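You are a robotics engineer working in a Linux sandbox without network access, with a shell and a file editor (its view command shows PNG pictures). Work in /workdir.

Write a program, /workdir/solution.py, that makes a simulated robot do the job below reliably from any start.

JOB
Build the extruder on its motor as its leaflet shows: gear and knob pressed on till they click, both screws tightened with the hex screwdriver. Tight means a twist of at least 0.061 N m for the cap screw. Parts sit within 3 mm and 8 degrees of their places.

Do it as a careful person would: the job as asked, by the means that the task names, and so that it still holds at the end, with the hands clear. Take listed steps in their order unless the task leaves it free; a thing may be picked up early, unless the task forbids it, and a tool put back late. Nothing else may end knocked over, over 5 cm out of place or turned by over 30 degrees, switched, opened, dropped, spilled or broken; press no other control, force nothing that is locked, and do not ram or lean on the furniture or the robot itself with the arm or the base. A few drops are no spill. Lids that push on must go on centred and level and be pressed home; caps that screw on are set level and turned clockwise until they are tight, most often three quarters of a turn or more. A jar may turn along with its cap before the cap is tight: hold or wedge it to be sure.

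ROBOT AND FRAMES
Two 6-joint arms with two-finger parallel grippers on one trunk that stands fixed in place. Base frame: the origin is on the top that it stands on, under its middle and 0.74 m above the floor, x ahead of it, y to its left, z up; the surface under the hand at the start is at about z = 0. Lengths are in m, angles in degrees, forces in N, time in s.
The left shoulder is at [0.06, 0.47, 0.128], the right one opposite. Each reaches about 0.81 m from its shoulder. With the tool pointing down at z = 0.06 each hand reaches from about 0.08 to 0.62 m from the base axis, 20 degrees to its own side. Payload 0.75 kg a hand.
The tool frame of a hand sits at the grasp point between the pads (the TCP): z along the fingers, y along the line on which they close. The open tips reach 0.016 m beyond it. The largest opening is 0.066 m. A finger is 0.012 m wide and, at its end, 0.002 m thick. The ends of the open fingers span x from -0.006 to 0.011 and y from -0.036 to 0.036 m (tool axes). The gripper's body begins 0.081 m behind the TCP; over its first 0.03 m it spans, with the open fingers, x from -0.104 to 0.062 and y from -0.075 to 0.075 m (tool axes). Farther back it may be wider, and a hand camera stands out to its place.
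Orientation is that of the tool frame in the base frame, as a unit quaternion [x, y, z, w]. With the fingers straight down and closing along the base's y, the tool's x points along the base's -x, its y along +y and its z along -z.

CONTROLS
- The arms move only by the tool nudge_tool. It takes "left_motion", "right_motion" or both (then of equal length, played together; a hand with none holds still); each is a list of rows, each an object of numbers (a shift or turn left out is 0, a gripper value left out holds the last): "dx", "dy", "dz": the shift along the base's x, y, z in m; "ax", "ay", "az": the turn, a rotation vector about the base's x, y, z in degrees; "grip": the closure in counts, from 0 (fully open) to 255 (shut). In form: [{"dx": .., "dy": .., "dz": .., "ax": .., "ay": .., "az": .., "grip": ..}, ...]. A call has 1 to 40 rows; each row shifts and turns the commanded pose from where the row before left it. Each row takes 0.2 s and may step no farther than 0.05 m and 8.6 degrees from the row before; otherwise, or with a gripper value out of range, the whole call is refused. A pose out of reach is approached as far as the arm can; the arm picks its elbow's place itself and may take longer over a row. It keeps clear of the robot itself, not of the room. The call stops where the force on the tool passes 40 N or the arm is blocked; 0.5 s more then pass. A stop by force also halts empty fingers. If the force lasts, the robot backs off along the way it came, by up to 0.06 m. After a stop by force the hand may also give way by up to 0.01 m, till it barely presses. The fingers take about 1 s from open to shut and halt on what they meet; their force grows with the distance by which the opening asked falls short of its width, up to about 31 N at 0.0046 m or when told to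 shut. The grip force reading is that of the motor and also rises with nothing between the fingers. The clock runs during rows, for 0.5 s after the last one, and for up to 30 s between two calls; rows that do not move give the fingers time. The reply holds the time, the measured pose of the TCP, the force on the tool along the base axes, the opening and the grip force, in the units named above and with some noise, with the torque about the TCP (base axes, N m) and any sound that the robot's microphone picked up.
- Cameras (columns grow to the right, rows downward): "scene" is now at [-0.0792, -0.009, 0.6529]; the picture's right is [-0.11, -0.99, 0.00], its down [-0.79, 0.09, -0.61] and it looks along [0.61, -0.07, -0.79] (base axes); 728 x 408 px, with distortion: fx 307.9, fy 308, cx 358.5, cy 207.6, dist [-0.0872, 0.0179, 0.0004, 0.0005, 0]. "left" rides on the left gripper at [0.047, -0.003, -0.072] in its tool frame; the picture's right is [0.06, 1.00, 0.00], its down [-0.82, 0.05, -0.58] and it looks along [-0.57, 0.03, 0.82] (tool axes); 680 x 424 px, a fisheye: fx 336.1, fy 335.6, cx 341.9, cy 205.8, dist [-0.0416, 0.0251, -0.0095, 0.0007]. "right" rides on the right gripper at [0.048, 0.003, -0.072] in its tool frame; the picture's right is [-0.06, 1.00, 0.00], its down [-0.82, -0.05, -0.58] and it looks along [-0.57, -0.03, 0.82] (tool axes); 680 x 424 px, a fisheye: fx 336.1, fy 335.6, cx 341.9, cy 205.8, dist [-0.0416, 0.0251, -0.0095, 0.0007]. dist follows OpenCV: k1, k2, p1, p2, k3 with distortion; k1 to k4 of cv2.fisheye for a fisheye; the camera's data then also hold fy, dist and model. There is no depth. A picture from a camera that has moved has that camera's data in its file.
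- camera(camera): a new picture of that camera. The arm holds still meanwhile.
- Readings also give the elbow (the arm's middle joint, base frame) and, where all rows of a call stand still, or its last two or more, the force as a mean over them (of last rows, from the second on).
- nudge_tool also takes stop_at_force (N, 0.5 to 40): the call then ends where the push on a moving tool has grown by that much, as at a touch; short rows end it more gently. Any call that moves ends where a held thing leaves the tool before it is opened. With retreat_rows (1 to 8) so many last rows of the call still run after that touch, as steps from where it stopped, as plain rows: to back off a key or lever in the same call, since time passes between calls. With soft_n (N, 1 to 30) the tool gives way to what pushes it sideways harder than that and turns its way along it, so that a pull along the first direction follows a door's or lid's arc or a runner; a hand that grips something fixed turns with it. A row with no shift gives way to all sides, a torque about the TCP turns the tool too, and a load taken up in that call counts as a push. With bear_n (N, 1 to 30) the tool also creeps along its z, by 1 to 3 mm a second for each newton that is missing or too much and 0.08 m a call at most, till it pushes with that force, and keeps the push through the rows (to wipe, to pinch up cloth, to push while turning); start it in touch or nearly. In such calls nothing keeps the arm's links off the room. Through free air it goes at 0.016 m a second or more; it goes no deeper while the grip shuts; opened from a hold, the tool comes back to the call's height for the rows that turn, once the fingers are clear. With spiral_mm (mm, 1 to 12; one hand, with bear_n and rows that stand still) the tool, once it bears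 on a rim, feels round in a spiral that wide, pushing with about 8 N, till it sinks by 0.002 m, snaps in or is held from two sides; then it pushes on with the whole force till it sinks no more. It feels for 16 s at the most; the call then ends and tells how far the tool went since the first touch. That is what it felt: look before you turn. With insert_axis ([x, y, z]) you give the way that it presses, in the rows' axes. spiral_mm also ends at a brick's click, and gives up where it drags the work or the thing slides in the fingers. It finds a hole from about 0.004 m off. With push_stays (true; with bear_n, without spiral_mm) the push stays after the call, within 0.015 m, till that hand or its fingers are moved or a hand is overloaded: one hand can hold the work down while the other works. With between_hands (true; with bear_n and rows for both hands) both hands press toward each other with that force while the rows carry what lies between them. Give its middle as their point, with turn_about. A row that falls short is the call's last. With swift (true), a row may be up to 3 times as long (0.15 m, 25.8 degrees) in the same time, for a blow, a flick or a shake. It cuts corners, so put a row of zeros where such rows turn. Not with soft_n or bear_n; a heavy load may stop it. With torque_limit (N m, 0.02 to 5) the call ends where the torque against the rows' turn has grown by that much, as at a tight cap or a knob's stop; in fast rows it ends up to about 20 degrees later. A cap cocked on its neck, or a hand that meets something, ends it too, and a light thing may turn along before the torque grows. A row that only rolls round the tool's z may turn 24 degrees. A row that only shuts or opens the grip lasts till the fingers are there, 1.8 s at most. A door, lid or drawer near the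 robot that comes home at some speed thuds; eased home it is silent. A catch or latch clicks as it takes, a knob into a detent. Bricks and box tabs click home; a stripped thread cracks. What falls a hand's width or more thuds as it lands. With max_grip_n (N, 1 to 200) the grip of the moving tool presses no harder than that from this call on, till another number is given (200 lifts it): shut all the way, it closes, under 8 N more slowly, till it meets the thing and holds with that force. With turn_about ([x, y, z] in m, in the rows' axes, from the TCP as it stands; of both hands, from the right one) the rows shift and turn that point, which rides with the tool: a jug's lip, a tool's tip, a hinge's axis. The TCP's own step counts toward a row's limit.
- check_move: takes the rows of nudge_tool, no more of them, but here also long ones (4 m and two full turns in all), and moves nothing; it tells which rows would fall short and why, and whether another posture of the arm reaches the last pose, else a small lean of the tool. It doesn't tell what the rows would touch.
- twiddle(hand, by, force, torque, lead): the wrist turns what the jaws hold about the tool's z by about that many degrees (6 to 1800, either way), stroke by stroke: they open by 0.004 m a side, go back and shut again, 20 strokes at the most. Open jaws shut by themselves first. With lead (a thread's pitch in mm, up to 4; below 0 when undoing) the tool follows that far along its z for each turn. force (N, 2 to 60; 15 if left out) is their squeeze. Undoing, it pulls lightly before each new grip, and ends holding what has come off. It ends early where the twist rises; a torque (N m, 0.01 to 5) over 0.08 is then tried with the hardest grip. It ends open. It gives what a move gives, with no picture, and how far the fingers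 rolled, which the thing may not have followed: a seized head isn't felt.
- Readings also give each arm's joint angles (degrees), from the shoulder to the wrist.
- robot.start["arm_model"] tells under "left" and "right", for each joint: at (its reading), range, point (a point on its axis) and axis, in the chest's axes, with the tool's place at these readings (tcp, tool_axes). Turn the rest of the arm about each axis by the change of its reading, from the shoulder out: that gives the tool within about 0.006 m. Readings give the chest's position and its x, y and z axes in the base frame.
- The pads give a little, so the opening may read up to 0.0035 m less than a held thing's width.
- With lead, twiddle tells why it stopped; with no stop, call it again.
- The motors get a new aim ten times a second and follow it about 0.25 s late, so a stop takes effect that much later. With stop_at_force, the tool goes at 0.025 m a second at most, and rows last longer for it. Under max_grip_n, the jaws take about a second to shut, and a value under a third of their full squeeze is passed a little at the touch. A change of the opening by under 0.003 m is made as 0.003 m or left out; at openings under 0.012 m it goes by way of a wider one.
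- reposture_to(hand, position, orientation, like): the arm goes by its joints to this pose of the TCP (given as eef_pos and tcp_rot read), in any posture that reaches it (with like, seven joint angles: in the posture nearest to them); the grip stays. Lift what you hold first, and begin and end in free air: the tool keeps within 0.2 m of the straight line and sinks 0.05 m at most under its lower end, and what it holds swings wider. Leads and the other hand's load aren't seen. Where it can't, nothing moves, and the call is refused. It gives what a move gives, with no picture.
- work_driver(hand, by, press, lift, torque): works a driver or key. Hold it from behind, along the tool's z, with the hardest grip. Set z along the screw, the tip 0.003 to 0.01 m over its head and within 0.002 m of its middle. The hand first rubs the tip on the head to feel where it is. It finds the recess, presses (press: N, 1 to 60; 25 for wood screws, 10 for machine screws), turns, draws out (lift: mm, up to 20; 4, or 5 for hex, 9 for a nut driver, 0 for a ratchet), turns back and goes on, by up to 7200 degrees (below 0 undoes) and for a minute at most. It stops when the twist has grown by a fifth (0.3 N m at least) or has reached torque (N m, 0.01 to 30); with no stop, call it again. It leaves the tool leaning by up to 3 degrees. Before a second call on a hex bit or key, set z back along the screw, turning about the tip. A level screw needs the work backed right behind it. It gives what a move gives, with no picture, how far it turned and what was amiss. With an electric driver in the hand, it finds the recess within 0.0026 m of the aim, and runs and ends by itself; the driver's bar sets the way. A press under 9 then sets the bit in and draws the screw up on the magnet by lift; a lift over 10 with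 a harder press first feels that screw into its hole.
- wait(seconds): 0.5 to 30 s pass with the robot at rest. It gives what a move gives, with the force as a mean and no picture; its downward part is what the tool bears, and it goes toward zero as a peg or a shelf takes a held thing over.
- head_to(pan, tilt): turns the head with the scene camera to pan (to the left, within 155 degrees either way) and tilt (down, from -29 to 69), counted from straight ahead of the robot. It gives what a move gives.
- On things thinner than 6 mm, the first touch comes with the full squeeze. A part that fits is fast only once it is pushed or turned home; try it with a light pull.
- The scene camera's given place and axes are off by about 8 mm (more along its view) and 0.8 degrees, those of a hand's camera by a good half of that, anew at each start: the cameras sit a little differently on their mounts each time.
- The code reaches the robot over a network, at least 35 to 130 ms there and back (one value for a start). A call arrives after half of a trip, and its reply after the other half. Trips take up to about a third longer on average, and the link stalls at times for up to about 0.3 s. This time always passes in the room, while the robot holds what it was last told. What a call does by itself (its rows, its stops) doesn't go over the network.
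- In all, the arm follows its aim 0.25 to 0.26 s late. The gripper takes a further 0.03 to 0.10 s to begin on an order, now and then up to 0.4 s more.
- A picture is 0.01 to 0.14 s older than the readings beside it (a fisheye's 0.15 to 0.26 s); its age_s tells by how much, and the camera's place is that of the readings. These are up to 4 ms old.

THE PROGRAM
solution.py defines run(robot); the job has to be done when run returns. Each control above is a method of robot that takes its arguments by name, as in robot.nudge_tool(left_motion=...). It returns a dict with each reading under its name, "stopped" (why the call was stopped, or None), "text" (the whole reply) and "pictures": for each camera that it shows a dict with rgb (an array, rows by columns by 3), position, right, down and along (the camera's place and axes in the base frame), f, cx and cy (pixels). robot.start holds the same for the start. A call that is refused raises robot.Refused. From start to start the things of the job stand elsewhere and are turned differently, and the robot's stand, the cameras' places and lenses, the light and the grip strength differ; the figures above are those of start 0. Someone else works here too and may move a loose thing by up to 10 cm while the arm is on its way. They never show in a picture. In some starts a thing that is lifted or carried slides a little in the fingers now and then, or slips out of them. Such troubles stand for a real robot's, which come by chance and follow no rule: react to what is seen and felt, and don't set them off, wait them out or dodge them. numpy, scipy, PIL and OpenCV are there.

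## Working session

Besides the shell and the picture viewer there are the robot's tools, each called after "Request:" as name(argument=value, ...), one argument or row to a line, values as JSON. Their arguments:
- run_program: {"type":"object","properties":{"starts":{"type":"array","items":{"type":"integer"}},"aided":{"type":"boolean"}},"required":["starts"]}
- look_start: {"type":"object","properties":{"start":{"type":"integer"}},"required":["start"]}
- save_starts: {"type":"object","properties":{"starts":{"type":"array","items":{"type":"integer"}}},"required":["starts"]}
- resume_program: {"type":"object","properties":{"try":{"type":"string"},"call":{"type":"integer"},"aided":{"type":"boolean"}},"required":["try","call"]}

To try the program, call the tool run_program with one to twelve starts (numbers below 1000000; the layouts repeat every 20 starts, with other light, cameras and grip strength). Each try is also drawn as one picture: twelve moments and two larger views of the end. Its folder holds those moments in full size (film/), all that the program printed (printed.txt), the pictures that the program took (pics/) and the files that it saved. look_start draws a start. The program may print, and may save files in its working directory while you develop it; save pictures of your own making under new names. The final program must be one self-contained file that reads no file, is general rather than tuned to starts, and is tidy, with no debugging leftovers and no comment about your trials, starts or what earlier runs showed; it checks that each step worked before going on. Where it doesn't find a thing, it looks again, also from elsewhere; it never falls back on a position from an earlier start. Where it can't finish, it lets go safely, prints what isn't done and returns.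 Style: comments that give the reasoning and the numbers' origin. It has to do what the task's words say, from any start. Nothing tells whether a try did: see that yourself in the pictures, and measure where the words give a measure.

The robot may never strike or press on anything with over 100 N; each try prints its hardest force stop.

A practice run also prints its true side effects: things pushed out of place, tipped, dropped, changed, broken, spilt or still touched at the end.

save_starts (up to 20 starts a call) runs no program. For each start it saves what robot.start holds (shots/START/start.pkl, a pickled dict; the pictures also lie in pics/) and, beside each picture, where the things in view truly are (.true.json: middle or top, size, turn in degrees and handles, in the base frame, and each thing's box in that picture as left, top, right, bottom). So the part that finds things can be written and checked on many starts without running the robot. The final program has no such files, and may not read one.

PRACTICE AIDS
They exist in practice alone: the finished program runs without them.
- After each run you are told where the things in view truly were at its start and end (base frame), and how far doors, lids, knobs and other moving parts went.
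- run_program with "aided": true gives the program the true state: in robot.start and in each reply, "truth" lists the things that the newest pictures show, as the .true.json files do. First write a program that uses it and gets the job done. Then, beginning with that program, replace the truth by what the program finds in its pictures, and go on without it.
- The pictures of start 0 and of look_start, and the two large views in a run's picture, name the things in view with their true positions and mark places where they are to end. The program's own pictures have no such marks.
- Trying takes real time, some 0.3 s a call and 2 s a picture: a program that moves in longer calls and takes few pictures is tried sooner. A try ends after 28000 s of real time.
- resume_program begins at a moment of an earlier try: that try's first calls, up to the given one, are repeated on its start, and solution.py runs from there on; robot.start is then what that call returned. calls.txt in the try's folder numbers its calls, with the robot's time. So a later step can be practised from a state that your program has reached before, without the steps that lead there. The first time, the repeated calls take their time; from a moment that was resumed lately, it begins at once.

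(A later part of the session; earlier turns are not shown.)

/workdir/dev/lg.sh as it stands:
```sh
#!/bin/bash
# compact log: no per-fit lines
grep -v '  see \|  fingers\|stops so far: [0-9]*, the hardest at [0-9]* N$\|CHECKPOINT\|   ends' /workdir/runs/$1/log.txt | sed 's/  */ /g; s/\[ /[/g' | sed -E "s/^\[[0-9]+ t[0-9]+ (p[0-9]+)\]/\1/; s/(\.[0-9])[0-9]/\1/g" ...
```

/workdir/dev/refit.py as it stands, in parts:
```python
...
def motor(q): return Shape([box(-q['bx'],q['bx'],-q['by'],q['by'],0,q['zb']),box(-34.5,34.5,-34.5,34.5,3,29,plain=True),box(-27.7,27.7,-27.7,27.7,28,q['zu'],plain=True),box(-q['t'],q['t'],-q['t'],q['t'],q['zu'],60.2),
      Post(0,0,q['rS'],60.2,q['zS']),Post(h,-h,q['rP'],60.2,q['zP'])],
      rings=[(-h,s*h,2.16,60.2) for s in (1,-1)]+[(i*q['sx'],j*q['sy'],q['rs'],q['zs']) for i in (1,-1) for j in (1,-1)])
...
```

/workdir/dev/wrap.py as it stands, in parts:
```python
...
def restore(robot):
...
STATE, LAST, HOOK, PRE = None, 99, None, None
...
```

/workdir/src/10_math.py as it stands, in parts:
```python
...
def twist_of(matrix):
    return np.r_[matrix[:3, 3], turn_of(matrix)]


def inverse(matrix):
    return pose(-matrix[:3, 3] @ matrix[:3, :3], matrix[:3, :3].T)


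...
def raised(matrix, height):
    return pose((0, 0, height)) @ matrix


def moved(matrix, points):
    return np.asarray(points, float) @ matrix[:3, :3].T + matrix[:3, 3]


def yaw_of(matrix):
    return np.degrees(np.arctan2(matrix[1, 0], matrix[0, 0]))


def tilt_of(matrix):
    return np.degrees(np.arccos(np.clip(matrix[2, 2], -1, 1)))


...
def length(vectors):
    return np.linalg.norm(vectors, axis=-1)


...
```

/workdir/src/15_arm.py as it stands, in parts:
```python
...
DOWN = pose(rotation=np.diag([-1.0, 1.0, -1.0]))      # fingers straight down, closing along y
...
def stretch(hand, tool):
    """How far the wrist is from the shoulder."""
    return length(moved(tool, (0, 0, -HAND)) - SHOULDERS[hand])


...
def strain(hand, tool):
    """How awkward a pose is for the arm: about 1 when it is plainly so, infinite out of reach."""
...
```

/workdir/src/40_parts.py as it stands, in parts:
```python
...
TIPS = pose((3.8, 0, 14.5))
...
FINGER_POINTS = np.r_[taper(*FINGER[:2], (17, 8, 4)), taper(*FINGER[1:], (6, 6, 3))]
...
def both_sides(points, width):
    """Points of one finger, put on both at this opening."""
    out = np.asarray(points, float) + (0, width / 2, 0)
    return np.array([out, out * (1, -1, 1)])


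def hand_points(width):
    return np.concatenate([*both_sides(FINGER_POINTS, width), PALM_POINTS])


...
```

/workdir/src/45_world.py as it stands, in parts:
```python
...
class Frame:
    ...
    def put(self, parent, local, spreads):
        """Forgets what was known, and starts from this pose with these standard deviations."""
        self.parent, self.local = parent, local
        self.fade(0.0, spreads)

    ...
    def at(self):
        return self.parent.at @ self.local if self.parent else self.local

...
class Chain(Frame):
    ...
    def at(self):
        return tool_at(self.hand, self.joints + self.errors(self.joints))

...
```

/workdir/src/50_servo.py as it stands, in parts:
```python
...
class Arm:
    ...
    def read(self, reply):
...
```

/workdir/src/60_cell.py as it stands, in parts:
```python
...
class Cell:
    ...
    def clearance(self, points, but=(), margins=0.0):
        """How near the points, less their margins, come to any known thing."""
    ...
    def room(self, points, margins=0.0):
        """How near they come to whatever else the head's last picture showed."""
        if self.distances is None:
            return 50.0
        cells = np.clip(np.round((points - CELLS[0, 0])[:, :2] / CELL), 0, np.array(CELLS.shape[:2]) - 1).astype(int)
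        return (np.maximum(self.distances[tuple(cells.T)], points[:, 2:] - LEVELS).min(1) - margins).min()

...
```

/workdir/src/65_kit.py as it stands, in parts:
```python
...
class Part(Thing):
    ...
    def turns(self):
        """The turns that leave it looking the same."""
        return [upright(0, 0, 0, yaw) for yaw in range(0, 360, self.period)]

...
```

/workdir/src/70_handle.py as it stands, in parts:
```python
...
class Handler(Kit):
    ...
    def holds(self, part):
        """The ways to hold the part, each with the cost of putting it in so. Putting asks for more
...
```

```bash
cd /workdir; cat src/50_servo.py src/40_parts.py; cat dev/wrap.py
```

```text
# ---------------------------------------------------------------------------------------------
# Moving an arm
# ---------------------------------------------------------------------------------------------

WOBBLE = (0.35, 0.35, 0.35, 0.12, 0.12, 0.12)      # what the joint errors leave unexplained, anew in each posture
SLACK = np.array([0.11, 0.65, 0.5, 0.2, 0.23, 0.22])      # by friction a joint stays this far behind its command
RUN_UP = np.array([0.35, 1.0, 0.5, 0.45, 0.5, 0.6])      # enough to break each joint loose
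OPEN = 66.0


class Arm:
    """One arm. Goals are true poses of a frame that rides on the hand; the joints are commanded
    past their goals by what friction holds them back, which is learnt as they move."""

    def __init__(self, robot, world, hand):
        self.robot, self.hand, self.load, self.held, self.heard = robot, hand, None, 0.0, []
        self.chain = Chain(world, hand)
        self.tool = Frame(world, self.chain, np.eye(4), WOBBLE)
        self.read(robot.start)
        mount = inverse(self.chain.at) @ View(robot.start['pictures'][hand]).told
        self.camera = Frame(world, self.tool, mount, (4, 4, 5, 0.4, 0.4, 0.4))
        self.tips = Frame(world, self.tool, TIPS, (1.2, 0.6, 1.2, 0.4, 0.4, 0.4))
        self.grip = Frame(world, self.tips, np.eye(4), np.zeros(6))
        self.command = joints_for(hand, raised(self.chain.at, 6.5))      # at rest the tool hangs this far below it
        self.lead, self.way, self.moves = np.zeros(6), np.zeros(6), 2

    def read(self, reply):
        told = {key[len(self.hand) + 1:]: value for key, value in reply.items() if key.startswith(self.hand + '_')}
        self.joints = joints_for(self.hand, pose(1000 * np.array(told['eef_pos']), Rotation.from_quat(told['tcp_rot']).as_matrix()))
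        self.width, self.force = 1000 * told['width'], np.array(told.get('mean force', told['wrist_force']))
        self.torque = told['moment'][2]
        kept = np.exp(-max(0.0, np.abs(self.joints - self.chain.joints).max() - 0.2) / 6)
        self.tool.local = twist(kept * twist_of(self.tool.local))
        self.tool.fade(kept, WOBBLE)
        self.chain.joints = self.joints
        if reply.get('heard'):
            self.heard.append(reply['heard'])
        return reply

    def check_load(self):
        if self.load and self.width < 1.5:
            lost, self.load = self.load, None
            lost.forget()
            raise Setback(f'the {lost.name} slipped out of the fingers')

    def divided(self, start, end, turning):
        """Joint commands from the start on to the end, each within a row's limits of the one before."""
        step = twist_of(inverse(tool_at(self.hand, start)) @ tool_at(self.hand, end))
        count = int(max(length(step[:3]) / 45, length(step[3:]) / turning, np.abs(end - start).max() / turning)) + 1
        stops = np.linspace(start, end, count + 1)
        return [end] if count == 1 else [joints for a, b in zip(stops, stops[1:]) for joints in self.divided(a, b, turning)]

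    def send(self, commands, turning=7.5, **limits):
        """Runs through these joint commands."""
        commands = [joints for a, b in zip([self.command] + commands, commands) for joints in self.divided(a, b, turning)]
        for first in range(0, len(commands), 40):
            poses = [tool_at(self.hand, joints) for joints in [self.command] + commands[first:first + 40]]
            steps = [np.r_[(b - a)[:3, 3] / 1000, turn_of(b[:3, :3] @ a[:3, :3].T)] for a, b in zip(poses, poses[1:])]
            rows = [dict(zip(('dx', 'dy', 'dz', 'ax', 'ay', 'az'), step.tolist())) for step in steps]
            reply = self.read(self.robot.nudge_tool(**{self.hand + '_motion': rows}, **limits))
            if reply['stopped']:
                # A stop makes the measured pose the commanded one.
                self.command, self.moves = self.joints, 1
                self.rest(1.0)
                raise Setback(reply['stopped'])
            self.command = commands[first:first + 40][-1]
        self.check_load()

    def roll(self, angle, turning=23.0, **limits):
        """Turns the wrist alone, by so much a row."""
        self.send([self.command + (0, 0, 0, 0, 0, angle)], turning, **limits)

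    def anchor(self):
        """Makes the robot's command the one that is kept here. Only then does a roll leave the other joints still."""
        at = tool_at(self.hand, self.command)
        self.read(self.robot.reposture_to(hand=self.hand, position=(at[:3, 3] / 1000).tolist(), like=np.insert(self.joints, 2, 0).tolist(),
                                          orientation=Rotation.from_matrix(at[:3, :3]).as_quat().tolist()))

    def rest(self, seconds):
        self.read(self.robot.wait(seconds=seconds))
        self.check_load()

    def mean_torque(self):
        """The twist about the vertical; one reading of it scatters by 0.02 N m."""
        return np.mean([self.read(self.robot.wait(seconds=0.5))[self.hand + '_moment'][2] for _ in range(4)])

    def sideways(self, frame, shift):
        """The change of command for a small level shift. It uses waist and wrist alone, as the
        shoulder's friction would swallow it and turn it into a change of height."""
        frames, change = links(self.hand, self.joints), np.zeros(6)
        slopes = [np.radians(np.cross(frames[i][:3, AXES[i]], (frame.at - frames[i])[:3, 3]))[:2] for i in (0, 4)]
        change[[0, 4]] = np.linalg.solve(np.transpose(slopes), shift)
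        return change

    def aim(self, joints, way):
        """The command that brings the joints to these readings, moving that way."""
        return joints - droop(self.hand, joints) + self.lead + way * SLACK

    def follow(self, goals):
        commands = []
        for last, goal in zip([self.joints] + goals, goals):
            self.way = np.where(np.abs(goal - last) > 0.02, np.sign(goal - last), self.way)
            commands.append(self.aim(goal, self.way))
        self.send(commands)

    def joints_at(self, frame, goal):
        """The joint readings that put the frame there; a goal too far out is met with a lean."""
        joints = joints_for(self.hand, drawn_in(self.hand, goal @ inverse(frame.at) @ self.chain.at, STRETCH + 4))
        return np.clip(joints - self.chain.errors(joints), LOWEST - 4, HIGHEST + 4)

    def line(self, frame, start, goal, step):
        """Joint readings along a straight line, slower at its ends."""
        gap = twist_of(inverse(start) @ goal)
        return [self.joints_at(frame, between(start, goal, s)) for s in eased(max(length(gap[:3]) / step, length(gap[3:]) / 5))]

    def move(self, frame, goal, step=10.0):
        self.follow(self.line(frame, frame.at, goal, step))

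    def rise(self, height, step=10.0):
        self.move(self.tips, raised(self.tips.at, height), step)

    def stroke(self, frame, goal, height):
        """Backs off by that height and comes down on the goal, every joint with a run-up from a
        fixed side, so that friction takes much the same toll each time. Gives what the joints miss."""
        end, above = (self.joints_at(frame, raised(goal, z)) for z in (0, height))
        way = np.where(end - above > -0.1, 1.0, -1.0)
        back = above - way * np.maximum(RUN_UP - np.abs(end - above), 0)
        clear = self.joints_at(frame, raised(frame.at, max(0.0, goal[2, 3] + 0.6 * height - frame.at[2, 3])))
        commands = [self.aim(clear, np.sign(clear - self.joints) * (np.abs(clear - self.joints) > 0.1))]
        commands += [self.aim(back, -way)] * 2
        commands += [self.aim(above + (end - above) * s, way) for s in np.linspace(0.1, 1, int(height / 3.5) + 2)]
        self.way = way
        self.send(commands)
        return end - self.joints

    def settle(self, frame, goal, within, height=8.0):
        """Strokes till the frame rests that near the goal sideways. Each stroke lands some 0.5 mm
        astray by chance, so the misses are averaged and the demand is eased little by little."""
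        for count in range(30):
            miss = self.stroke(frame, goal, height)
            off = (frame.at - goal)[:3, 3]
            if length(off[:2]) < within + 0.025 * count and abs(off[2]) < 1.2 + 0.02 * count:
                break
            self.lead = self.lead + miss * max(0.2, 0.9 if length(off) > 2.5 else 0.7 / (1 + count))
        note('  settled', count + 1, off)

    def sink(self, frame, depth):
        """Carries the last stroke on downwards. Gives how much the push from below grew."""
        before, start = self.force[2], self.joints_at(frame, frame.at)
        rows = int(depth / 3) + 2
        self.send([self.command + self.joints_at(frame, raised(frame.at, -depth * (i + 1) / rows)) - start for i in range(rows)])
        return self.force[2] - before

    def recall(self):
        """After a free move, corrects the idea of the robot's command, which no reading tells."""
        self.command = self.command + (self.aim(self.joints, self.way) - self.command) / self.moves
        self.moves = min(self.moves + 1, 5)

    def back_off(self, height):
        """Goes straight up after a call that left the command in an unknown place."""
        start, rows = self.joints, int(height / 6) + 1
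        self.read(self.robot.nudge_tool(**{self.hand + '_motion': [{'dz': height / rows / 1000}] * rows}))
        self.way, self.moves = np.sign(self.joints - start) * (np.abs(self.joints - start) > 0.3), 1
        self.recall()

    def open_to(self, width):
        counts = int(np.clip(round(255 * (1 - width / OPEN)), 0, 255))
        self.read(self.robot.nudge_tool(**{self.hand + '_motion': [{'grip': counts}]}))

    def picture(self):
        self.rest(0.5)      # a picture is a quarter of a second old
        return View(self.robot.camera(camera=self.hand)['pictures'][self.hand], self.camera)

    def mask_fingers(self, view):
        outline = [FAR_END + 1.5 * (FAR - FAR_END), FAR_END, NEAR_END, OUTER_END, OUTER_END + 1.35 * (OUTER - OUTER_END)]
        path = np.concatenate([np.linspace(a, b, 8) for a, b in zip(outline, outline[1:])])
        hidden = np.zeros_like(view.free)
        for side, points in zip((1, -1), both_sides(path, self.width)):
            pixels = view.project(moved(inverse(self.camera.at) @ self.tips.at, points))
            beyond = [(view.centre[0] + side * 999, pixels[-1, 1]), (view.centre[0] + side * 999, 999), (pixels[0, 0], 999)]
            cv2.fillPoly(hidden, [np.round(np.r_[pixels, beyond]).astype(np.int32)], 1)
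        view.free[cv2.dilate(hidden, np.ones((7, 7), np.uint8)) > 0] = 0


def eased(rows):
    """Shares of a way of about so many rows, with a gentle start and end."""
    if rows < 1:
        return [1.0]
    count = int(rows) + 2
    speeds = np.minimum(np.minimum(np.arange(count) + 1, count - np.arange(count)), 2.5)
    return np.cumsum(speeds) / speeds.sum()


# ---------------------------------------------------------------------------------------------
# The kit and the hand, as measured in close pictures. Each part's frame is turned like the
# motor's when the part is in its place, with its origin in its underside.
# ---------------------------------------------------------------------------------------------

HOLE = 23.52                      # the motor's pin and tapped holes lie this far from its shaft in x and y
PLATE = 60.2                      # heights over the table: the motor's top,
FLOOR = PLATE + 5.6               # the floor of the body on it,
WALL = PLATE + 21.7               # the top of the body's wall,
LID = WALL + 4.2                  # the top of the cover,
SHAFT, PIN = 98.0, 88.3           # the ends of the shaft and the pin

MOTOR = Shape([box(-42.0, 42.0, -54.95, 54.95, 0, 4.1), box(-34.5, 34.5, -34.5, 34.5, 3, 29, plain=True),
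               box(-27.7, 27.7, -27.7, 27.7, 28, 53.4, plain=True), box(-28.68, 28.68, -28.68, 28.68, 53.4, PLATE),
               Post(0, 0, 3.8, PLATE, SHAFT), Post(HOLE, -HOLE, 2.77, PLATE, PIN)],
              rings=[(-HOLE, side * HOLE, 2.16, PLATE) for side in (1, -1)]
              + [(i * 30.16, j * 45.26, 3.87, 5.7) for i, j in product((1, -1), repeat=2)])
MOTOR_MARKS = Shape(MOTOR.solids[-1:], rings=[(-HOLE, side * HOLE, 2.16, PLATE) for side in (1, -1)])      # tell its two ends apart
BODY = Shape([box(-29.4, 29.4, -29.4, 29.4, 0, 5.6), box(-29.4, -17.13, -29.4, 29.4, 5.6, 21.7),
              box(-17.13, -7.42, 13.73, 28.52, 5.6, 17.35), box(-3.9, 13.0, 14.3, 15.7, 5.6, 8.7, plain=True),
              box(-3.9, 13.0, 28.0, 29.4, 5.6, 8.7, plain=True)],
             rings=[(-HOLE, HOLE, 2.9, 21.7), (-HOLE, -HOLE, 2.9, 21.7), (HOLE, -HOLE, 3.56, 5.6), (0, 0, 4.69, 5.6)])
BUSH = Shape([Post(0, 0, 5.45, 0.3, 15.45)], spacing=0.7)      # its rounded rim makes it look shorter than its 16.1
LEVER = Shape([box(-5.97, 5.97, 6.0, 65.9, 0, 12.6), box(-29.25, -6.0, -6.6, 5.45, 0, 5.7, -6.4),
               Post(0, 0, 8.98, 0, 12.6), Post(-23.5, 2.6, 3.6, 5.7, 12.9)], rings=[(0, 0, 6.65, 12.7)], spacing=1.0)
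SPRING = Shape([Roller(5.35, -11.1, 11.1)], spacing=0.7)
GEAR = Shape([Post(0, 0, 8.6, 0.5, 14)], rings=[(0, 0, 4.58, 14)], spacing=0.7)
BEARING = Shape([Post(0, 0, 11.16, 0.3, 6.8)], rings=[(0, 0, 9.2, 7.1), (0, 0, 5.87, 7.1)], spacing=0.9)
COVER = Shape([box(-29.4, 29.4, -29.4, 29.4, 0, 4.2, plain=True), box(13.92, 20.0, -5.67, 23.81, 4.2, 13.9)],
              rings=[(-HOLE, HOLE, 2.94, 4.2), (-HOLE, -HOLE, 2.94, 4.2), (HOLE, -HOLE, 3.42, 4.2), (0, 0, 4.79, 4.2)],
              lines=[moved(upright(0, 0, 4.2, yaw), [(29.4, -29.4, 0), (29.4, 29.4, 0)]) for yaw in (0, 90, 180, 270)])
SCREW = Shape([Post(0, 0, 2.2, 0.3, 30.6), Post(0, 0, 3.93, 30.6, 35)], spacing=0.6)
KNOB = Shape([Post(0, 0, 13.2, 0, 13.4)], spacing=0.9)
DRIVER = Shape([Solid(np.r_[polygon(6, 6.8, 60.3), polygon(6, 13.7, 70.2), polygon(6, 13.7, 135.2), polygon(6, 9.85, 143.1)]),
                Post(0, 0, 1.9, 0, 60.3)], spacing=1.5)
HOLDER = Shape([box(-19.8, 19.8, -21.7, 99.5, 0, 2.9), box(-9.07, 9.07, 31.9, 91.5, 2.9, 18.9),
                box(-11.75, 11.75, -11.75, 11.75, 2.9, 43.1)], rings=[(0, 21.9, 3.9, 4.1), (0, 0, 2.73, 43.1)], spacing=1.5)
SOCKETS = (79.7, 45.8)            # where the screws stand along the holder, from the driver's hole

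# Their colours, as View.tint gives them.
RED, BLUE, GREEN, YELLOW = (0.8, 0, 0), (-0.4, 0.47, 0), (-0.62, -0.45, 0), (0.22, -0.9, 0)
WHITE, GREY, BLACK = (0, 0, 0.26), (0, 0, -0.7), (0, 0, -1.7)

# The hand is described from the middle of the fingertips' ends, which lies here in the tool's frame.
TIPS = pose((3.8, 0, 14.5))
# A finger's inner face has a far edge, an end, and beside that a near outer edge; y counts outwards.
FAR, FAR_END, NEAR_END, OUTER_END, OUTER = np.array([(-24.5, 5.37, -53.8), (-4.89, -0.16, -0.2), (4.88, -0.02, 0.19),
                                                     (4.88, 1.48, 0.19), (11.82, 16.24, -33.8)])


def surface(corners, counts):
    """A grid over the faces of a six-sided solid, whose corners come in the order of itertools.product."""
    shares = np.array([s for s in product(*(np.linspace(0, 1, n) for n in counts)) if 0 in s or 1 in s])
    return np.prod(np.where(np.array(list(product((0, 1), repeat=3))), shares[:, None], 1 - shares[:, None]), 2) @ corners


def taper(end, root, counts):
    """The surface between two level rectangles, each given as x0, x1, y0, y1, z."""
    return surface(np.array([(x, y, part[4]) for part in (end, root) for x in part[:2] for y in part[2:4]]), counts)


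FINGER = (-5.5, 5.5, 0, 1.8, 0), (-22.7, 14.3, 5, 22, -49), (-30, 22, 6, 25, -95)      # its section at three heights
FINGER_POINTS = np.r_[taper(*FINGER[:2], (17, 8, 4)), taper(*FINGER[1:], (6, 6, 3))]
PALM_POINTS = np.r_[taper((-36, 28, -75, 75, -95), (-36, 28, -75, 75, -145), (4, 6, 12)),
                    taper((-108, 58, -28, 28, -95), (-108, 58, -28, 28, -145), (4, 13, 5)),
                    taper((28, 58, -20, 20, -79), (28, 58, -20, 20, -95), (2, 4, 4)),
                    taper((-40, 32, -36, 36, -145), (-40, 32, -36, 36, -250), (6, 4, 4))]


def both_sides(points, width):
    """Points of one finger, put on both at this opening."""
    out = np.asarray(points, float) + (0, width / 2, 0)
    return np.array([out, out * (1, -1, 1)])


def hand_points(width):
    return np.concatenate([*both_sides(FINGER_POINTS, width), PALM_POINTS])


def finger_solids(width):
    return Shape([Solid(corners, plain=True) for corners in both_sides(taper(*FINGER[:2], (2, 2, 2)), width)])


def finger_edges(width):
    return Shape(lines=both_sides([(FAR, FAR_END), (FAR_END, NEAR_END), (OUTER_END, OUTER)], width).reshape(-1, 2, 3))


# ---- development wrapper ----
import pickle, sys, time, traceback
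np.set_printoptions(precision=2, suppress=True, linewidth=200)
LOG, SHOTS, CLOCK = [], [], [0.0, 0, 0]
def note(*a):
    LOG.append(f'[{CLOCK[1]:3d} t{CLOCK[0]:.0f} p{CLOCK[2]}] ' + ' '.join(f'{x:.2f}' if isinstance(x, float) else str(x) for x in a))
class Rec:
    def __init__(s, robot): s.r, s.log = robot, []; s.start = robot.start; s.Refused = robot.Refused; s.truth = robot.start.get('truth')
    def __getstate__(s): return {}
    def __getattr__(s, n):
        if n.startswith('__'): raise AttributeError(n)
        def f(**kw):
            CLOCK[1] += 1; r = getattr(s.r, n)(**kw); CLOCK[0] = r.get('time', CLOCK[0]); CLOCK[2] += n == 'camera'
            s.log.append((n, kw, {k: v for k, v in r.items() if k != 'pictures'}))
            if r.get('truth'): s.truth = r['truth']
            extra = [l for l in r.get('text', '').split('\n') if not l.startswith(('stops so far', 'time', 'left', 'right', 'chest', 'head')) and l]
            if n != 'camera' and (extra or r.get('stopped')): note('  !', n, r.get('stopped'), '|', ' / '.join(extra)[:500])
            return r
        return f
_search = Cell.search
def search(self, view, thing, paint=None, screens=()):
    before = inverse(view.camera.at) @ thing.at
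    t = time.process_time(); fit = _search(self, view, thing, paint, screens)
    d = pose(rotation=thing.at[:3, :3]); off = twist_of(d @ inverse(before) @ fit.at @ inverse(d))
    note('   see', thing.name, fit.score, fit.count, 'm', float(fit.match), off, f'{time.process_time() - t:.1f}s')
    free = np.packbits(view.free)
    if SHOTS and np.array_equal(SHOTS[-1]['free'], free): free = SHOTS[-1]['free']
    SHOTS.append(dict(pic=CLOCK[2], name=thing.name, fit=fit.at, score=fit.score, count=fit.count, before=before, camera=view.camera.at,
                      free=free, all={t.name: inverse(view.camera.at) @ t.at for t in self.things if t.known}, scene=not view.fisheye,
                      tips=[inverse(view.camera.at) @ at for _, at in screens], held=[a.load.name for a in self.arms if a.load]))
    return fit
Cell.search = search
CHECKS, STEP = {}, [0]
def checkpoint(cell, name):
    fr = cell.world.frames; ix = lambda f: None if f is None else fr.index(f)
    keep = ('local', 'joints', 'known', 'seated', 'merit', 'tight')
    CHECKS[name] = pickle.dumps(dict(call=CLOCK[1], step=STEP[0], cov=cell.world.cov, frames=[(ix(f.parent), {k: v for k, v in f.__dict__.items() if k in keep}) for f in fr],
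        arms=[({k: getattr(a, k) for k in ('joints', 'width', 'force', 'command', 'lead', 'way', 'moves', 'held')}, ix(a.load)) for a in cell.arms],
        obstacles=None if cell.distances is None else np.packbits(cell.distances < 0),
        start={k: v if k != 'pictures' else {c: dict(p, rgb=np.zeros((8, 8, 3), np.uint8)) for c, p in v.items()} for k, v in cell.robot.start.items() if k != 'truth'}))
    note('CHECKPOINT', name)
def restore(robot):
    import base64, zlib
    st = pickle.loads(zlib.decompress(base64.b64decode(STATE))); robot.start = st['start']; CLOCK[1] = st['call']; STEP[0] = st['step']
    cell = Builder(robot); fr = cell.world.frames; cell.world.cov = st['cov']
    for f, (p, d) in zip(fr, st['frames']): f.parent = None if p is None else fr[p]; f.__dict__.update(d)
    for a, (d, l) in zip(cell.arms, st['arms']): a.__dict__.update(d); a.load = None if l is None else fr[l]
    if st['obstacles'] is not None:
        m = np.unpackbits(st['obstacles'])[:CELLS[..., 0].size * len(LEVELS)].reshape(*CELLS.shape[:2], -1)
        sp = lambda mask: CELL * cv2.distanceTransform(np.uint8(mask), cv2.DIST_L2, 5)
        cell.distances = np.stack([sp(m[..., i] == 0) - sp(m[..., i] > 0) for i in range(len(LEVELS))], -1)
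    return cell
STATE, LAST, HOOK, PRE = None, 99, None, None
def run(robot):
    robot = Rec(robot); t0 = time.process_time()
    try:
        builder = restore(robot) if STATE and robot.start['time'] > 1 else Builder(robot)
        steps = builder.steps()
        if PRE and CLOCK[1]: PRE(builder)
        if HOOK: return HOOK(builder)
        try:
            while STEP[0] < min(len(steps), LAST + 1):
                checkpoint(builder, str(STEP[0])); note('STEP', STEP[0], steps[STEP[0]][0])
                builder.attempt(*steps[STEP[0]]); STEP[0] += 1
            print('Built.')
        except Unfinished as reason:
            print(f'Giving up at step {STEP[0]}: {reason}.'); note('UNFINISHED', reason)
        builder.withdraw()
    except Exception:
        note(traceback.format_exc()); print(traceback.format_exc()[-700:])
    finally:
        print(f'sim {CLOCK[0]:.0f} s, {CLOCK[1]} calls, {CLOCK[2]} pictures, cpu {time.process_time() - t0:.0f} s')
        open('log.txt', 'w').write('\n'.join(LOG) + '\n'); pickle.dump((robot.log, SHOTS), open('log.pkl', 'wb')); pickle.dump(CHECKS, open('checks.pkl', 'wb'))
```

```bash
cd /workdir; dev/lg.sh 033_start22 140 | grep -n "spring" | head -40; ls runs/033_start22; ls runs/033_start22/film
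```

```text
19:p21 lead spring (0, 0, 0) 0.2 0.5
22:p22 lead spring (0, 0, 0) 0.2 0.5
53:p43 STEP 5 put in the spring
54:p45 lead spring (0, 0, 0) 0.4 0.8
56:p45 PLAN spring left inf best put 4.4 lean 0.0
57:p45 SETBACK put in the spring the fingers cannot get at the spring
58:p46 lead spring (0, 0, 0) 0.4 0.8
60:p46 PLAN spring left inf best put 4.4 lean 0.0
61:p46 SETBACK put in the spring the fingers cannot get at the spring
62:p47 lead spring (0, 0, 0) 0.4 0.8
64:p47 PLAN spring left inf best put 4.4 lean 0.0
65:p47 SETBACK put in the spring the fingers cannot get at the spring
66:p48 lead spring (0, 0, 0) 0.5 0.8
68:p48 PLAN spring left inf best put 4.4 lean 0.0
69:p48 SETBACK put in the spring the fingers cannot get at the spring
70:p49 lead spring (0, 0, 0) 0.5 0.9
72:p49 PLAN spring left inf best put 4.4 lean 0.0
73:p49 SETBACK put in the spring the fingers cannot get at the spring
74:p50 lead spring (0, 0, 0) 0.5 0.8
76:p50 PLAN spring left inf best put 4.4 lean 0.0
77:p50 SETBACK put in the spring the fingers cannot get at the spring
78:p51 lead spring (0, 0, 0) 0.5 0.9
80:p51 PLAN spring left inf best put 4.4 lean 0.0
81:p51 SETBACK put in the spring the fingers cannot get at the spring
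82:p52 lead spring (0, 0, 0) 0.5 0.8
84:p52 PLAN spring left inf best put 4.4 lean 0.0
85:p52 SETBACK put in the spring the fingers cannot get at the spring
86:p52 UNFINISHED could not put in the spring
calls.txt
checks.pkl
film
film.png
log.pkl
log.txt
pics
printed.txt
solution.py
00_0s.png
01_31s.png
02_54s.png
03_78s.png
04_101s.png
05_144s.png
06_178s.png
07_221s.png
08_272s.png
09_329s.png
10_409s.png
11_466s.png
```

```bash
cd /workdir; ls runs/033_start22/pics | tail -20; cat dev/show.py; cat dev/lib.py; cat dev/res.py; cat src/15_arm.py src/55_chart.py
```

```text
272_right.json
272_right.png
277_scene.json
277_scene.png
281_right.json
281_right.png
286_right.json
286_right.png
291_right.json
291_right.png
297_right.json
297_right.png
302_right.json
302_right.png
307_right.json
307_right.png
313_right.json
313_right.png
318_right.json
318_right.png
from lib import *
SH=dict(motor=MOTOR,body=BODY,bush=BUSH,lever=LEVER,spring=SPRING,gear=GEAR,bearing=BEARING,cover=COVER,screw=SCREW,knob=KNOB,driver=DRIVER,holder=HOLDER)
def shots(run):
    log,S=pickle.load(open(f'/workdir/runs/{run}/log.pkl','rb')); return runpics(run),S
def view_of(P,s):
    v=View(loadpic(P[s['pic']-1])); v.free=np.unpackbits(s['free'])[:v.free.size].reshape(v.free.shape); return v
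if __name__=='__main__':
    P,S=shots(sys.argv[1]); ims=[]
    for a in sys.argv[2:]:
        n,name,k=(a.split(':')+['',''])[:3]; k=int(k or 2); ss=[s for s in S if s['pic']==int(n)]
        if not ss: ims.append(label(draw(View(loadpic(P[int(n)-1])),[],k=k,size=360//k,centre=(340,170)),a)); continue
        last={s['name']:s for s in ss}; v=view_of(P,ss[0]); m=[s for s in last.values() if s['name']==name] or ss[-1:]
        c=v.project(moved(m[0]['fit'],SH[m[0]['name']].middle))
        ims.append(label(draw(v,[(SH[s['name']],s['fit']) for s in m+[s for s in last.values() if s is not m[0]]],k=k,size=360//k,centre=np.clip(c,0,v.size)),f"{n} {m[0]['name']} {m[0]['score']:.2f}"))
    grid(ims,min(len(ims),3))
import glob, json, pickle, sys, os, time
for f in sorted(glob.glob('/workdir/src/*.py')):
    exec(compile(open(f).read(), f, 'exec'))
np.set_printoptions(precision=2, suppress=True, linewidth=180)
def loadpic(path):
    path = path.replace('.png', '')
    d = json.load(open(path + '.json')); d['rgb'] = cv2.imread(path + '.png')[..., ::-1].copy(); return d
def runpics(run): return [f for f in sorted(glob.glob(f'/workdir/runs/{run}/pics/*.png'), key=lambda f: int(os.path.basename(f).split('_')[0])) if not os.path.basename(f).startswith('000')]
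def draw(v, items, k=3, size=None, gain=1.3, centre=None, others=()):
    pts = [v.outline(s, at, [o for o in list(items) + list(others) if o[1] is not at])[1] for s, at in items]
    allp = np.concatenate(pts) if pts else np.zeros((0, 2))
    c = centre if centre is not None else ((allp.min(0) + allp.max(0)) / 2 if len(allp) else v.centre)
    size = size or 480 // k
    o = np.round(np.array(c) - size / 2).astype(int)
    im = cv2.copyMakeBorder(v.rgb, 400, 400, 400, 400, cv2.BORDER_CONSTANT)[o[1] + 400:o[1] + 400 + size, o[0] + 400:o[0] + 400 + size]
    im = cv2.resize((255 * (im / 255.) ** (1 / gain)).astype(np.uint8), None, fx=k, fy=k, interpolation=cv2.INTER_CUBIC)
    for p, col in zip(pts, [(0, 255, 0), (255, 0, 255), (0, 255, 255), (255, 255, 0), (255, 128, 0)] * 4):
        for q in p: cv2.circle(im, tuple(np.round(((q - o + 0.5) * k - 0.5) * 16).astype(int)), 14, col, -1, cv2.LINE_AA, 4)
    return np.ascontiguousarray(im[::-1, ::-1, ::-1] if v.fisheye else im[..., ::-1])
def label(im, s): cv2.putText(im, str(s), (4, 16), 0, 0.5, (0, 255, 255), 1, cv2.LINE_AA); return im
def grid(ims, cols, out='/workdir/dev/a.png'):
    ims = list(ims)
    while len(ims) % cols: ims.append(np.zeros_like(ims[0]))
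    cv2.imwrite(out, np.vstack([np.hstack(ims[i:i + cols]) for i in range(0, len(ims), cols)]))
def pri(*s): return np.diag(1/np.square(np.array(s,float)))
VERBOSE=[0]
def note(*a):
    if VERBOSE[0]: print('   ',*(f'{x:.2f}' if isinstance(x,float) else x for x in a))
import pickle,sys,base64,zlib
C=pickle.load(open(f'/workdir/runs/{sys.argv[1]}/checks.pkl','rb'))
if len(sys.argv)<3: print({k:pickle.loads(v)['call'] for k,v in C.items()})
else:
    open('/workdir/dev/state.py','w').write(f"STATE = {base64.b64encode(zlib.compress(C[sys.argv[2]]))!r}\n"); print('call',pickle.loads(C[sys.argv[2]])['call'])


# ---------------------------------------------------------------------------------------------
# The arms' geometry, from robot.start["arm_model"]
# ---------------------------------------------------------------------------------------------

SHOULDERS = {'left': np.array([60.0, 470.0, 128.0]), 'right': np.array([60.0, -470.0, 128.0])}
UPPER_ARM, FOREARM, HAND = np.array([60.0, 0.0, 300.0]), 300.0, 199.7
AXES = (2, 1, 1, 2, 1, 2)      # waist, shoulder, elbow, forearm roll, wrist pitch, tool roll
STRETCH = 594.0      # of 606 with the elbow straight, where the arm can no longer be steered
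# Short of the joints' stops, of the head's mast, and of a straight wrist, where the two rolls swing round.
LOWEST, HIGHEST = np.array([[-83, -100, 5, -120, 18, -165], [83, 67, 170, 120, 121, 165]])
DOWN = pose(rotation=np.diag([-1.0, 1.0, -1.0]))      # fingers straight down, closing along y


def links(hand, joints):
    """The frames after each of the six joints, and last the tool's."""
    frames, frame = [], pose(SHOULDERS[hand])
    steps = ((0, 0, 0), (0, 0, 0), UPPER_ARM, (0, 0, 0), (0, 0, FOREARM), (0, 0, 0))
    for step, axis, angle in zip(steps, AXES, joints):
        frame = frame @ pose(step, turn(angle * np.eye(3)[axis]))
        frames.append(frame)
    return frames + [frame @ pose((0, 0, HAND))]


def tool_at(hand, joints):
    return links(hand, joints)[-1]


def joints_for(hand, tool):
    """The joint angles that put the tool there, with the elbow up and the wrist bent forwards."""
    wrist = moved(tool, (0, 0, -HAND)) - SHOULDERS[hand]
    upper, kink = length(UPPER_ARM), np.arctan2(UPPER_ARM[0], UPPER_ARM[2])
    bend = np.arccos(np.clip((wrist @ wrist - upper ** 2 - FOREARM ** 2) / (2 * upper * FOREARM), -1, 1))
    lean = np.arctan2(length(wrist[:2]), wrist[2]) - np.arctan2(FOREARM * np.sin(bend), upper + FOREARM * np.cos(bend))
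    waist, shoulder, elbow = np.degrees([np.arctan2(wrist[1], wrist[0]), lean - kink, bend + kink])
    rest = (turn((0, 0, waist)) @ turn((0, shoulder + elbow, 0))).T @ tool[:3, :3]
    roll, pitch, spin = np.degrees([np.arctan2(rest[1, 2], rest[0, 2]), np.arccos(np.clip(rest[2, 2], -1, 1)),
                                    np.arctan2(rest[2, 1], -rest[2, 0])])
    return np.array([waist, shoulder, elbow, roll, pitch, spin])


def stretch(hand, tool):
    """How far the wrist is from the shoulder."""
    return length(moved(tool, (0, 0, -HAND)) - SHOULDERS[hand])


def drawn_in(hand, tool, limit):
    """The pose, leant about its origin towards the shoulder as far as it takes to keep that stretch."""
    back, home = -tool[:3, 2], SHOULDERS[hand] - tool[:3, 3]
    allowed = np.arccos(np.clip((HAND ** 2 + home @ home - limit ** 2) / (2 * HAND * length(home)), -1, 1))
    excess = max(0.0, np.degrees(np.arccos(back @ unit(home)) - allowed))
    return pose(tool[:3, 3], turn(excess * unit(np.cross(back, home))) @ tool[:3, :3])


def strain(hand, tool):
    """How awkward a pose is for the arm: about 1 when it is plainly so, infinite out of reach."""
    joints = joints_for(hand, tool)
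    if stretch(hand, tool) > STRETCH or np.any(joints < LOWEST) or np.any(joints > HIGHEST):
        return np.inf
    return ((max(0.0, stretch(hand, tool) - 550) / 40) ** 2 + (joints[3] / 70) ** 2 + (25 / joints[4]) ** 4
            + (max(0.0, joints[4] - 103) / 12) ** 2 + (joints[5] / 170) ** 4)


def droop(hand, joints):
    """How far past its command each joint comes to rest under the weight of the links beyond it."""
    frames, torques = links(hand, joints), np.zeros(6)
    for link, centre, kilos in ((1, (20, 0, 200), 0.8), (2, (0, 0, 100), 0.32), (3, (0, 0, 250), 0.41), (5, (-10, 0, 85), 1.0)):
        for joint, frame in enumerate(frames[:link + 1]):
            lever = (moved(frames[link], centre) - frame[:3, 3]) / 1000
            torques[joint] += np.cross(lever, (0, 0, -9.81 * kilos)) @ frame[:3, AXES[joint]]
    return torques * (0, 0.13, 0.12, 0.47, 0, 0)      # degrees for each N m, from commands against readings


# ---------------------------------------------------------------------------------------------
# The table from above: where things of a colour may lie, and what stands in the way
# ---------------------------------------------------------------------------------------------

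CELL = 2.0
CELLS = np.stack(np.meshgrid(np.arange(0, 780, CELL), np.arange(-640, 640, CELL), [4.0], indexing='ij'), -1)[:, :, 0]
LEVELS = np.arange(20, 281, 20)      # obstacles are stacked up from slabs that end at these heights


def disc(diameter):
    return cv2.getStructuringElement(cv2.MORPH_ELLIPSE, (int(diameter / CELL) | 1,) * 2)


def areas(mask):
    """For each cell, the area of the blob that it belongs to."""
    _, labels, stats, _ = cv2.connectedComponentsWithStats(np.uint8(mask))
    return stats[labels, cv2.CC_STAT_AREA] * CELL ** 2 * (labels > 0)


class Chart:
    """A picture laid flat on the table, with the things that are already known left out."""

    def __init__(self, view, known):
        into = inverse(view.camera.at)
        pixels, covered = np.float32(view.project(moved(into, CELLS))), np.zeros_like(view.free)
        for thing in known:
            covered |= view.silhouette(thing.shape, into @ thing.at)
        covered = cv2.dilate(cv2.remap(covered, pixels, None, cv2.INTER_NEAREST), disc(10)) > 0
        shown = view.shows(pixels) & ~covered
        self.tint = cv2.remap(view.tint(), pixels, None, cv2.INTER_LINEAR) * shown[..., None]
        # Yellow tape runs along the table. What is between its colour and the table's is plain.
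        tape = cv2.morphologyEx(np.uint8(likeness(self.tint, YELLOW) > -0.5), cv2.MORPH_OPEN, np.ones((int(50 / CELL), 1), np.uint8))
        unexplained = self.tint
        if tape.any():
            paint, near = np.median(self.tint[tape > 0], axis=0), cv2.dilate(tape, np.ones((41, 7), np.uint8))
            unexplained = self.tint - paint * (np.clip(self.tint @ paint / (paint @ paint), 0, 1.5) * near)[..., None]
        colourful, bright = length(unexplained[..., :2]) > 0.17, unexplained[..., 2]
        self.tint = self.tint * (colourful | (bright > 0.08) | (bright < -0.22))[..., None]
        # Shadows are up to a third darker than the table.
        self.filled = ndimage.binary_fill_holes(cv2.morphologyEx(np.uint8(colourful | (bright > 0.13) | (bright < -0.42)), cv2.MORPH_CLOSE, disc(10)))
        self.filled = cv2.morphologyEx(np.uint8(self.filled & ~covered), cv2.MORPH_OPEN, disc(7))
        self.bulk = areas(cv2.morphologyEx(self.filled, cv2.MORPH_OPEN, disc(26)))

    def spots(self, thing):
        """The places that have a blob of the thing's colour and size, the likeliest first.
        A loose part lies by itself, and not on anything as big as a leaflet."""
        like = (likeness(self.tint, thing.colour) + 1) / 2
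        around = like
        if thing.shape.radius < 60:
            like = like * (self.bulk < 30000)
            around = np.maximum(like, 0.5 * np.float32(self.filled))
        inner, outer = (int(side / CELL) | 1 for side in (1.2 * thing.shape.radius, 2.8 * thing.shape.radius + 6))
        ring = (cv2.blur(around, (outer, outer)) * outer ** 2 - cv2.blur(around, (inner, inner)) * inner ** 2) / (outer ** 2 - inner ** 2)
        # Far to the sides lie the next kits and the parked hands, so blobs there come last.
        response, spots = (cv2.blur(like, (inner, inner)) - 2 * ring) / (1 + (length(CELLS - (250, 0, 0)) / 460) ** 6), []
        while response.max() > 0.05 and len(spots) < 10:
            near = length(CELLS - CELLS[np.unravel_index(response.argmax(), response.shape)]) / (thing.shape.radius + 6)
            spots.append(np.average(CELLS[near < 1], axis=0, weights=like[near < 1])[:2])
            response[near < 1.4] = 0
        return spots

    def distances(self):
        """For each level, how far each cell is from anything that high. No small part is over 20 mm
        high, nothing of the next kit over 60 mm, and the leaflets lean back by 1 in 2."""
        behind = np.zeros(self.bulk.shape)
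        for row in range(1, len(behind)):
            behind[row] = (behind[row - 1] + CELL) * (self.bulk[row] > 30000) if row * CELL < 300 else \
                np.where((self.bulk[row] > 30000) | (behind[row - 1] > 20), behind[row - 1] + CELL, 0)
        heights = np.maximum(np.maximum(20 * self.filled, 60 * ((self.bulk > 0) & (self.bulk < 30000))), 2 * behind)
        spans = lambda mask: CELL * cv2.distanceTransform(np.uint8(mask), cv2.DIST_L2, 5)
        return np.stack([spans(heights <= level - 20) - spans(heights > level - 20) for level in LEVELS], -1)
```

```bash
cd /workdir/dev; python3 show.py 033_start22 45:spring:2 44::1 46:spring:2; grep -n "spring" ../runs/033_start22/log.txt | sed -n 8,20p
```

```text
169:[246 t415 p45]    see spring 0.42 108 m 0.56 [-0.01 -0.07 -0.05 -0.    0.01 -0.18] 0.0s
170:[246 t415 p45] PLAN spring left inf best put 4.45 lean 0.00
171:[246 t415 p45] SETBACK put in the spring the fingers cannot get at the spring
172:[251 t422 p46]    see spring 0.44 104 m 0.57 [ -0.4   -2.09  -0.05  -0.01   0.   -17.61] 0.2s
173:[251 t422 p46]    lead spring (0, 0, 0) 0.44 0.88
176:[251 t422 p46]    see spring 0.43 104 m 0.55 [ 0.   -0.03 -0.01 -0.   -0.   -0.21] 0.0s
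177:[251 t422 p46] PLAN spring left inf best put 4.45 lean 0.00
178:[251 t422 p46] SETBACK put in the spring the fingers cannot get at the spring
179:[256 t428 p47]    see spring 0.48 123 m 0.53 [ -0.49  -2.01  -0.15  -0.02   0.03 -17.36] 0.2s
180:[256 t428 p47]    lead spring (0, 0, 0) 0.48 0.87
183:[256 t428 p47]    see spring 0.46 119 m 0.53 [ 0.04 -0.06 -0.05 -0.    0.02  0.35] 0.0s
184:[256 t428 p47] PLAN spring left inf best put 4.45 lean 0.00
185:[256 t428 p47] SETBACK put in the spring the fingers cannot get at the spring
```

View /workdir/dev/a.png

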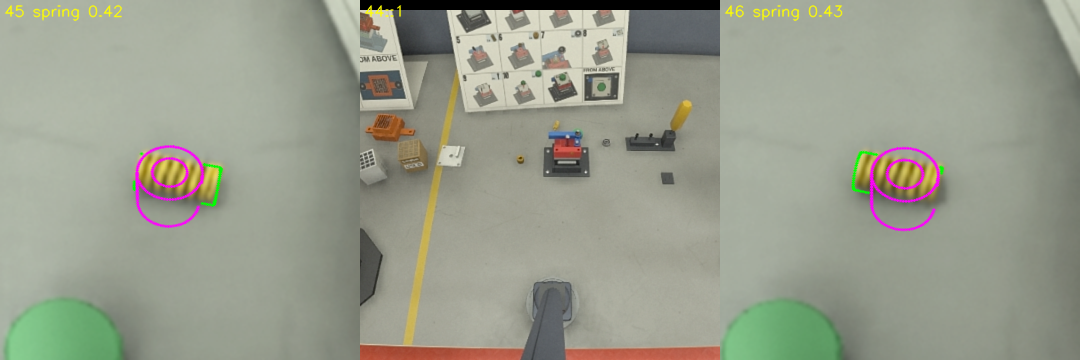

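```bash
cd /workdir/dev; cat > off.py <<'E'
from lib import *
import base64, zlib
src=open('/workdir/dev/wrap.py').read()
CLOCK,STEP=[0,0,0],[0]
exec(src[src.index('def restore'):src.index('STATE, LAST')])
class Fake:
    class Refused(Exception): pass
def load(run,step):
    global STATE
    C=pickle.load(open(f'/workdir/runs/{run}/checks.pkl','rb')); STATE=base64.b64encode(zlib.compress(C[str(step)]))
    return restore(Fake())
def shots(run): return pickle.load(open(f'/workdir/runs/{run}/log.pkl','rb'))[1]
def place(b,run,part,pic):
    s=[s for s in shots(run) if s['pic']==pic and s['name']==part.name][-1]
    part.put(None,s['camera']@s['fit'],np.zeros(6)); part.known=True
E
cat > t1.py <<'E'
from off import *
b=load('033_start22',5); p=b.spring; place(b,'033_start22',p,45)
print(twist_of(p.at), yaw_of(p.at), twist_of(b.motor.at), yaw_of(b.motor.at))
H=b.holds(p)
for h in H:
    out=[]
    for t in p.turns():
        tips=p.at@t@h.tips
        lift = max(0.0, 1.2 - moved(tips, both_sides(FINGER_POINTS, h.width + 12))[..., 2].min())
        tips=raised(tips,lift)
        pts=moved(tips,hand_points(h.width+12)); m=0.04*length(pts-tips[:3,3])
        out.append(f"lift {lift:.1f} strain {max(strain(h.arm.hand, raised(tips, z) @ inverse(TIPS)) for z in (0, 40)):.1f} st {stretch(h.arm.hand,tips@inverse(TIPS)):.0f} gap {b.clearance(pts,[p],m):.1f} room {b.room(pts,m):.0f}")
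    print(h.arm.hand,f'{h.cost:.1f} lean {tilt_of(h.tips@DOWN):.0f}',' | '.join(out))
E
python3 t1.py
```

```text
[445.94  -7.91   5.3   -0.     0.01 -15.84] -15.837784838940753 [336.39 -30.64  -0.    -0.09   0.01  -0.4 ] -0.4043224565194159
left 4.5 lean 0 lift 0.0 strain inf st 624 gap 14.6 room -8 | lift 0.0 strain inf st 618 gap 10.1 room 1
right 6.8 lean 0 lift 0.0 strain inf st 610 gap 14.6 room -8 | lift 0.0 strain inf st 607 gap 10.1 room 1
left 7.7 lean 12 lift 0.0 strain inf st 588 gap 0.4 room 1 | lift 0.0 strain inf st 653 gap 17.3 room 1
left 8.1 lean 12 lift 0.0 strain inf st 659 gap 31.2 room -30 | lift 0.0 strain 1.5 st 582 gap -5.4 room 1
right 8.4 lean 12 lift 0.0 strain inf st 593 gap 0.4 room 1 | lift 0.0 strain inf st 626 gap 17.3 room 1
right 8.6 lean 12 lift 0.0 strain inf st 629 gap 31.2 room -30 | lift 0.0 strain inf st 590 gap -5.4 room 1
right inf lean 48 lift 1.3 strain inf st 683 gap 50.0 room -83 | lift 1.3 strain 0.6 st 557 gap -16.0 room 1
right inf lean 36 lift 0.8 strain inf st 666 gap 50.0 room -65 | lift 0.8 strain 0.6 st 564 gap -8.5 room 1
right inf lean 24 lift 0.0 strain inf st 648 gap 49.6 room -45 | lift 0.0 strain 0.9 st 576 gap -7.7 room 1
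right inf lean 24 lift 0.0 strain 0.9 st 578 gap -8.2 room 2 | lift 0.0 strain inf st 644 gap 35.4 room -9
right inf lean 36 lift 0.8 strain 0.6 st 566 gap -8.8 room 1 | lift 0.8 strain inf st 663 gap 50.0 room -26
right inf lean 48 lift 1.3 strain 0.7 st 558 gap -11.2 room 1 | lift 1.3 strain inf st 681 gap 50.0 room -61
left inf lean 48 lift 1.3 strain inf st 751 gap 50.0 room -83 | lift 1.3 strain 1.1 st 493 gap -16.0 room 1
left inf lean 36 lift 0.8 strain inf st 724 gap 50.0 room -65 | lift 0.8 strain 0.6 st 517 gap -8.5 room 1
left inf lean 24 lift 0.0 strain inf st 693 gap 49.6 room -45 | lift 0.0 strain 0.5 st 548 gap -7.7 room 1
left inf lean 24 lift 0.0 strain 0.2 st 554 gap -8.2 room 2 | lift 0.0 strain inf st 687 gap 35.4 room -9
left inf lean 36 lift 0.8 strain 0.4 st 522 gap -8.8 room 1 | lift 0.8 strain inf st 719 gap 50.0 room -26
left inf lean 48 lift 1.3 strain 1.1 st 496 gap -11.2 room 1 | lift 1.3 strain inf st 747 gap 50.0 room -61
```

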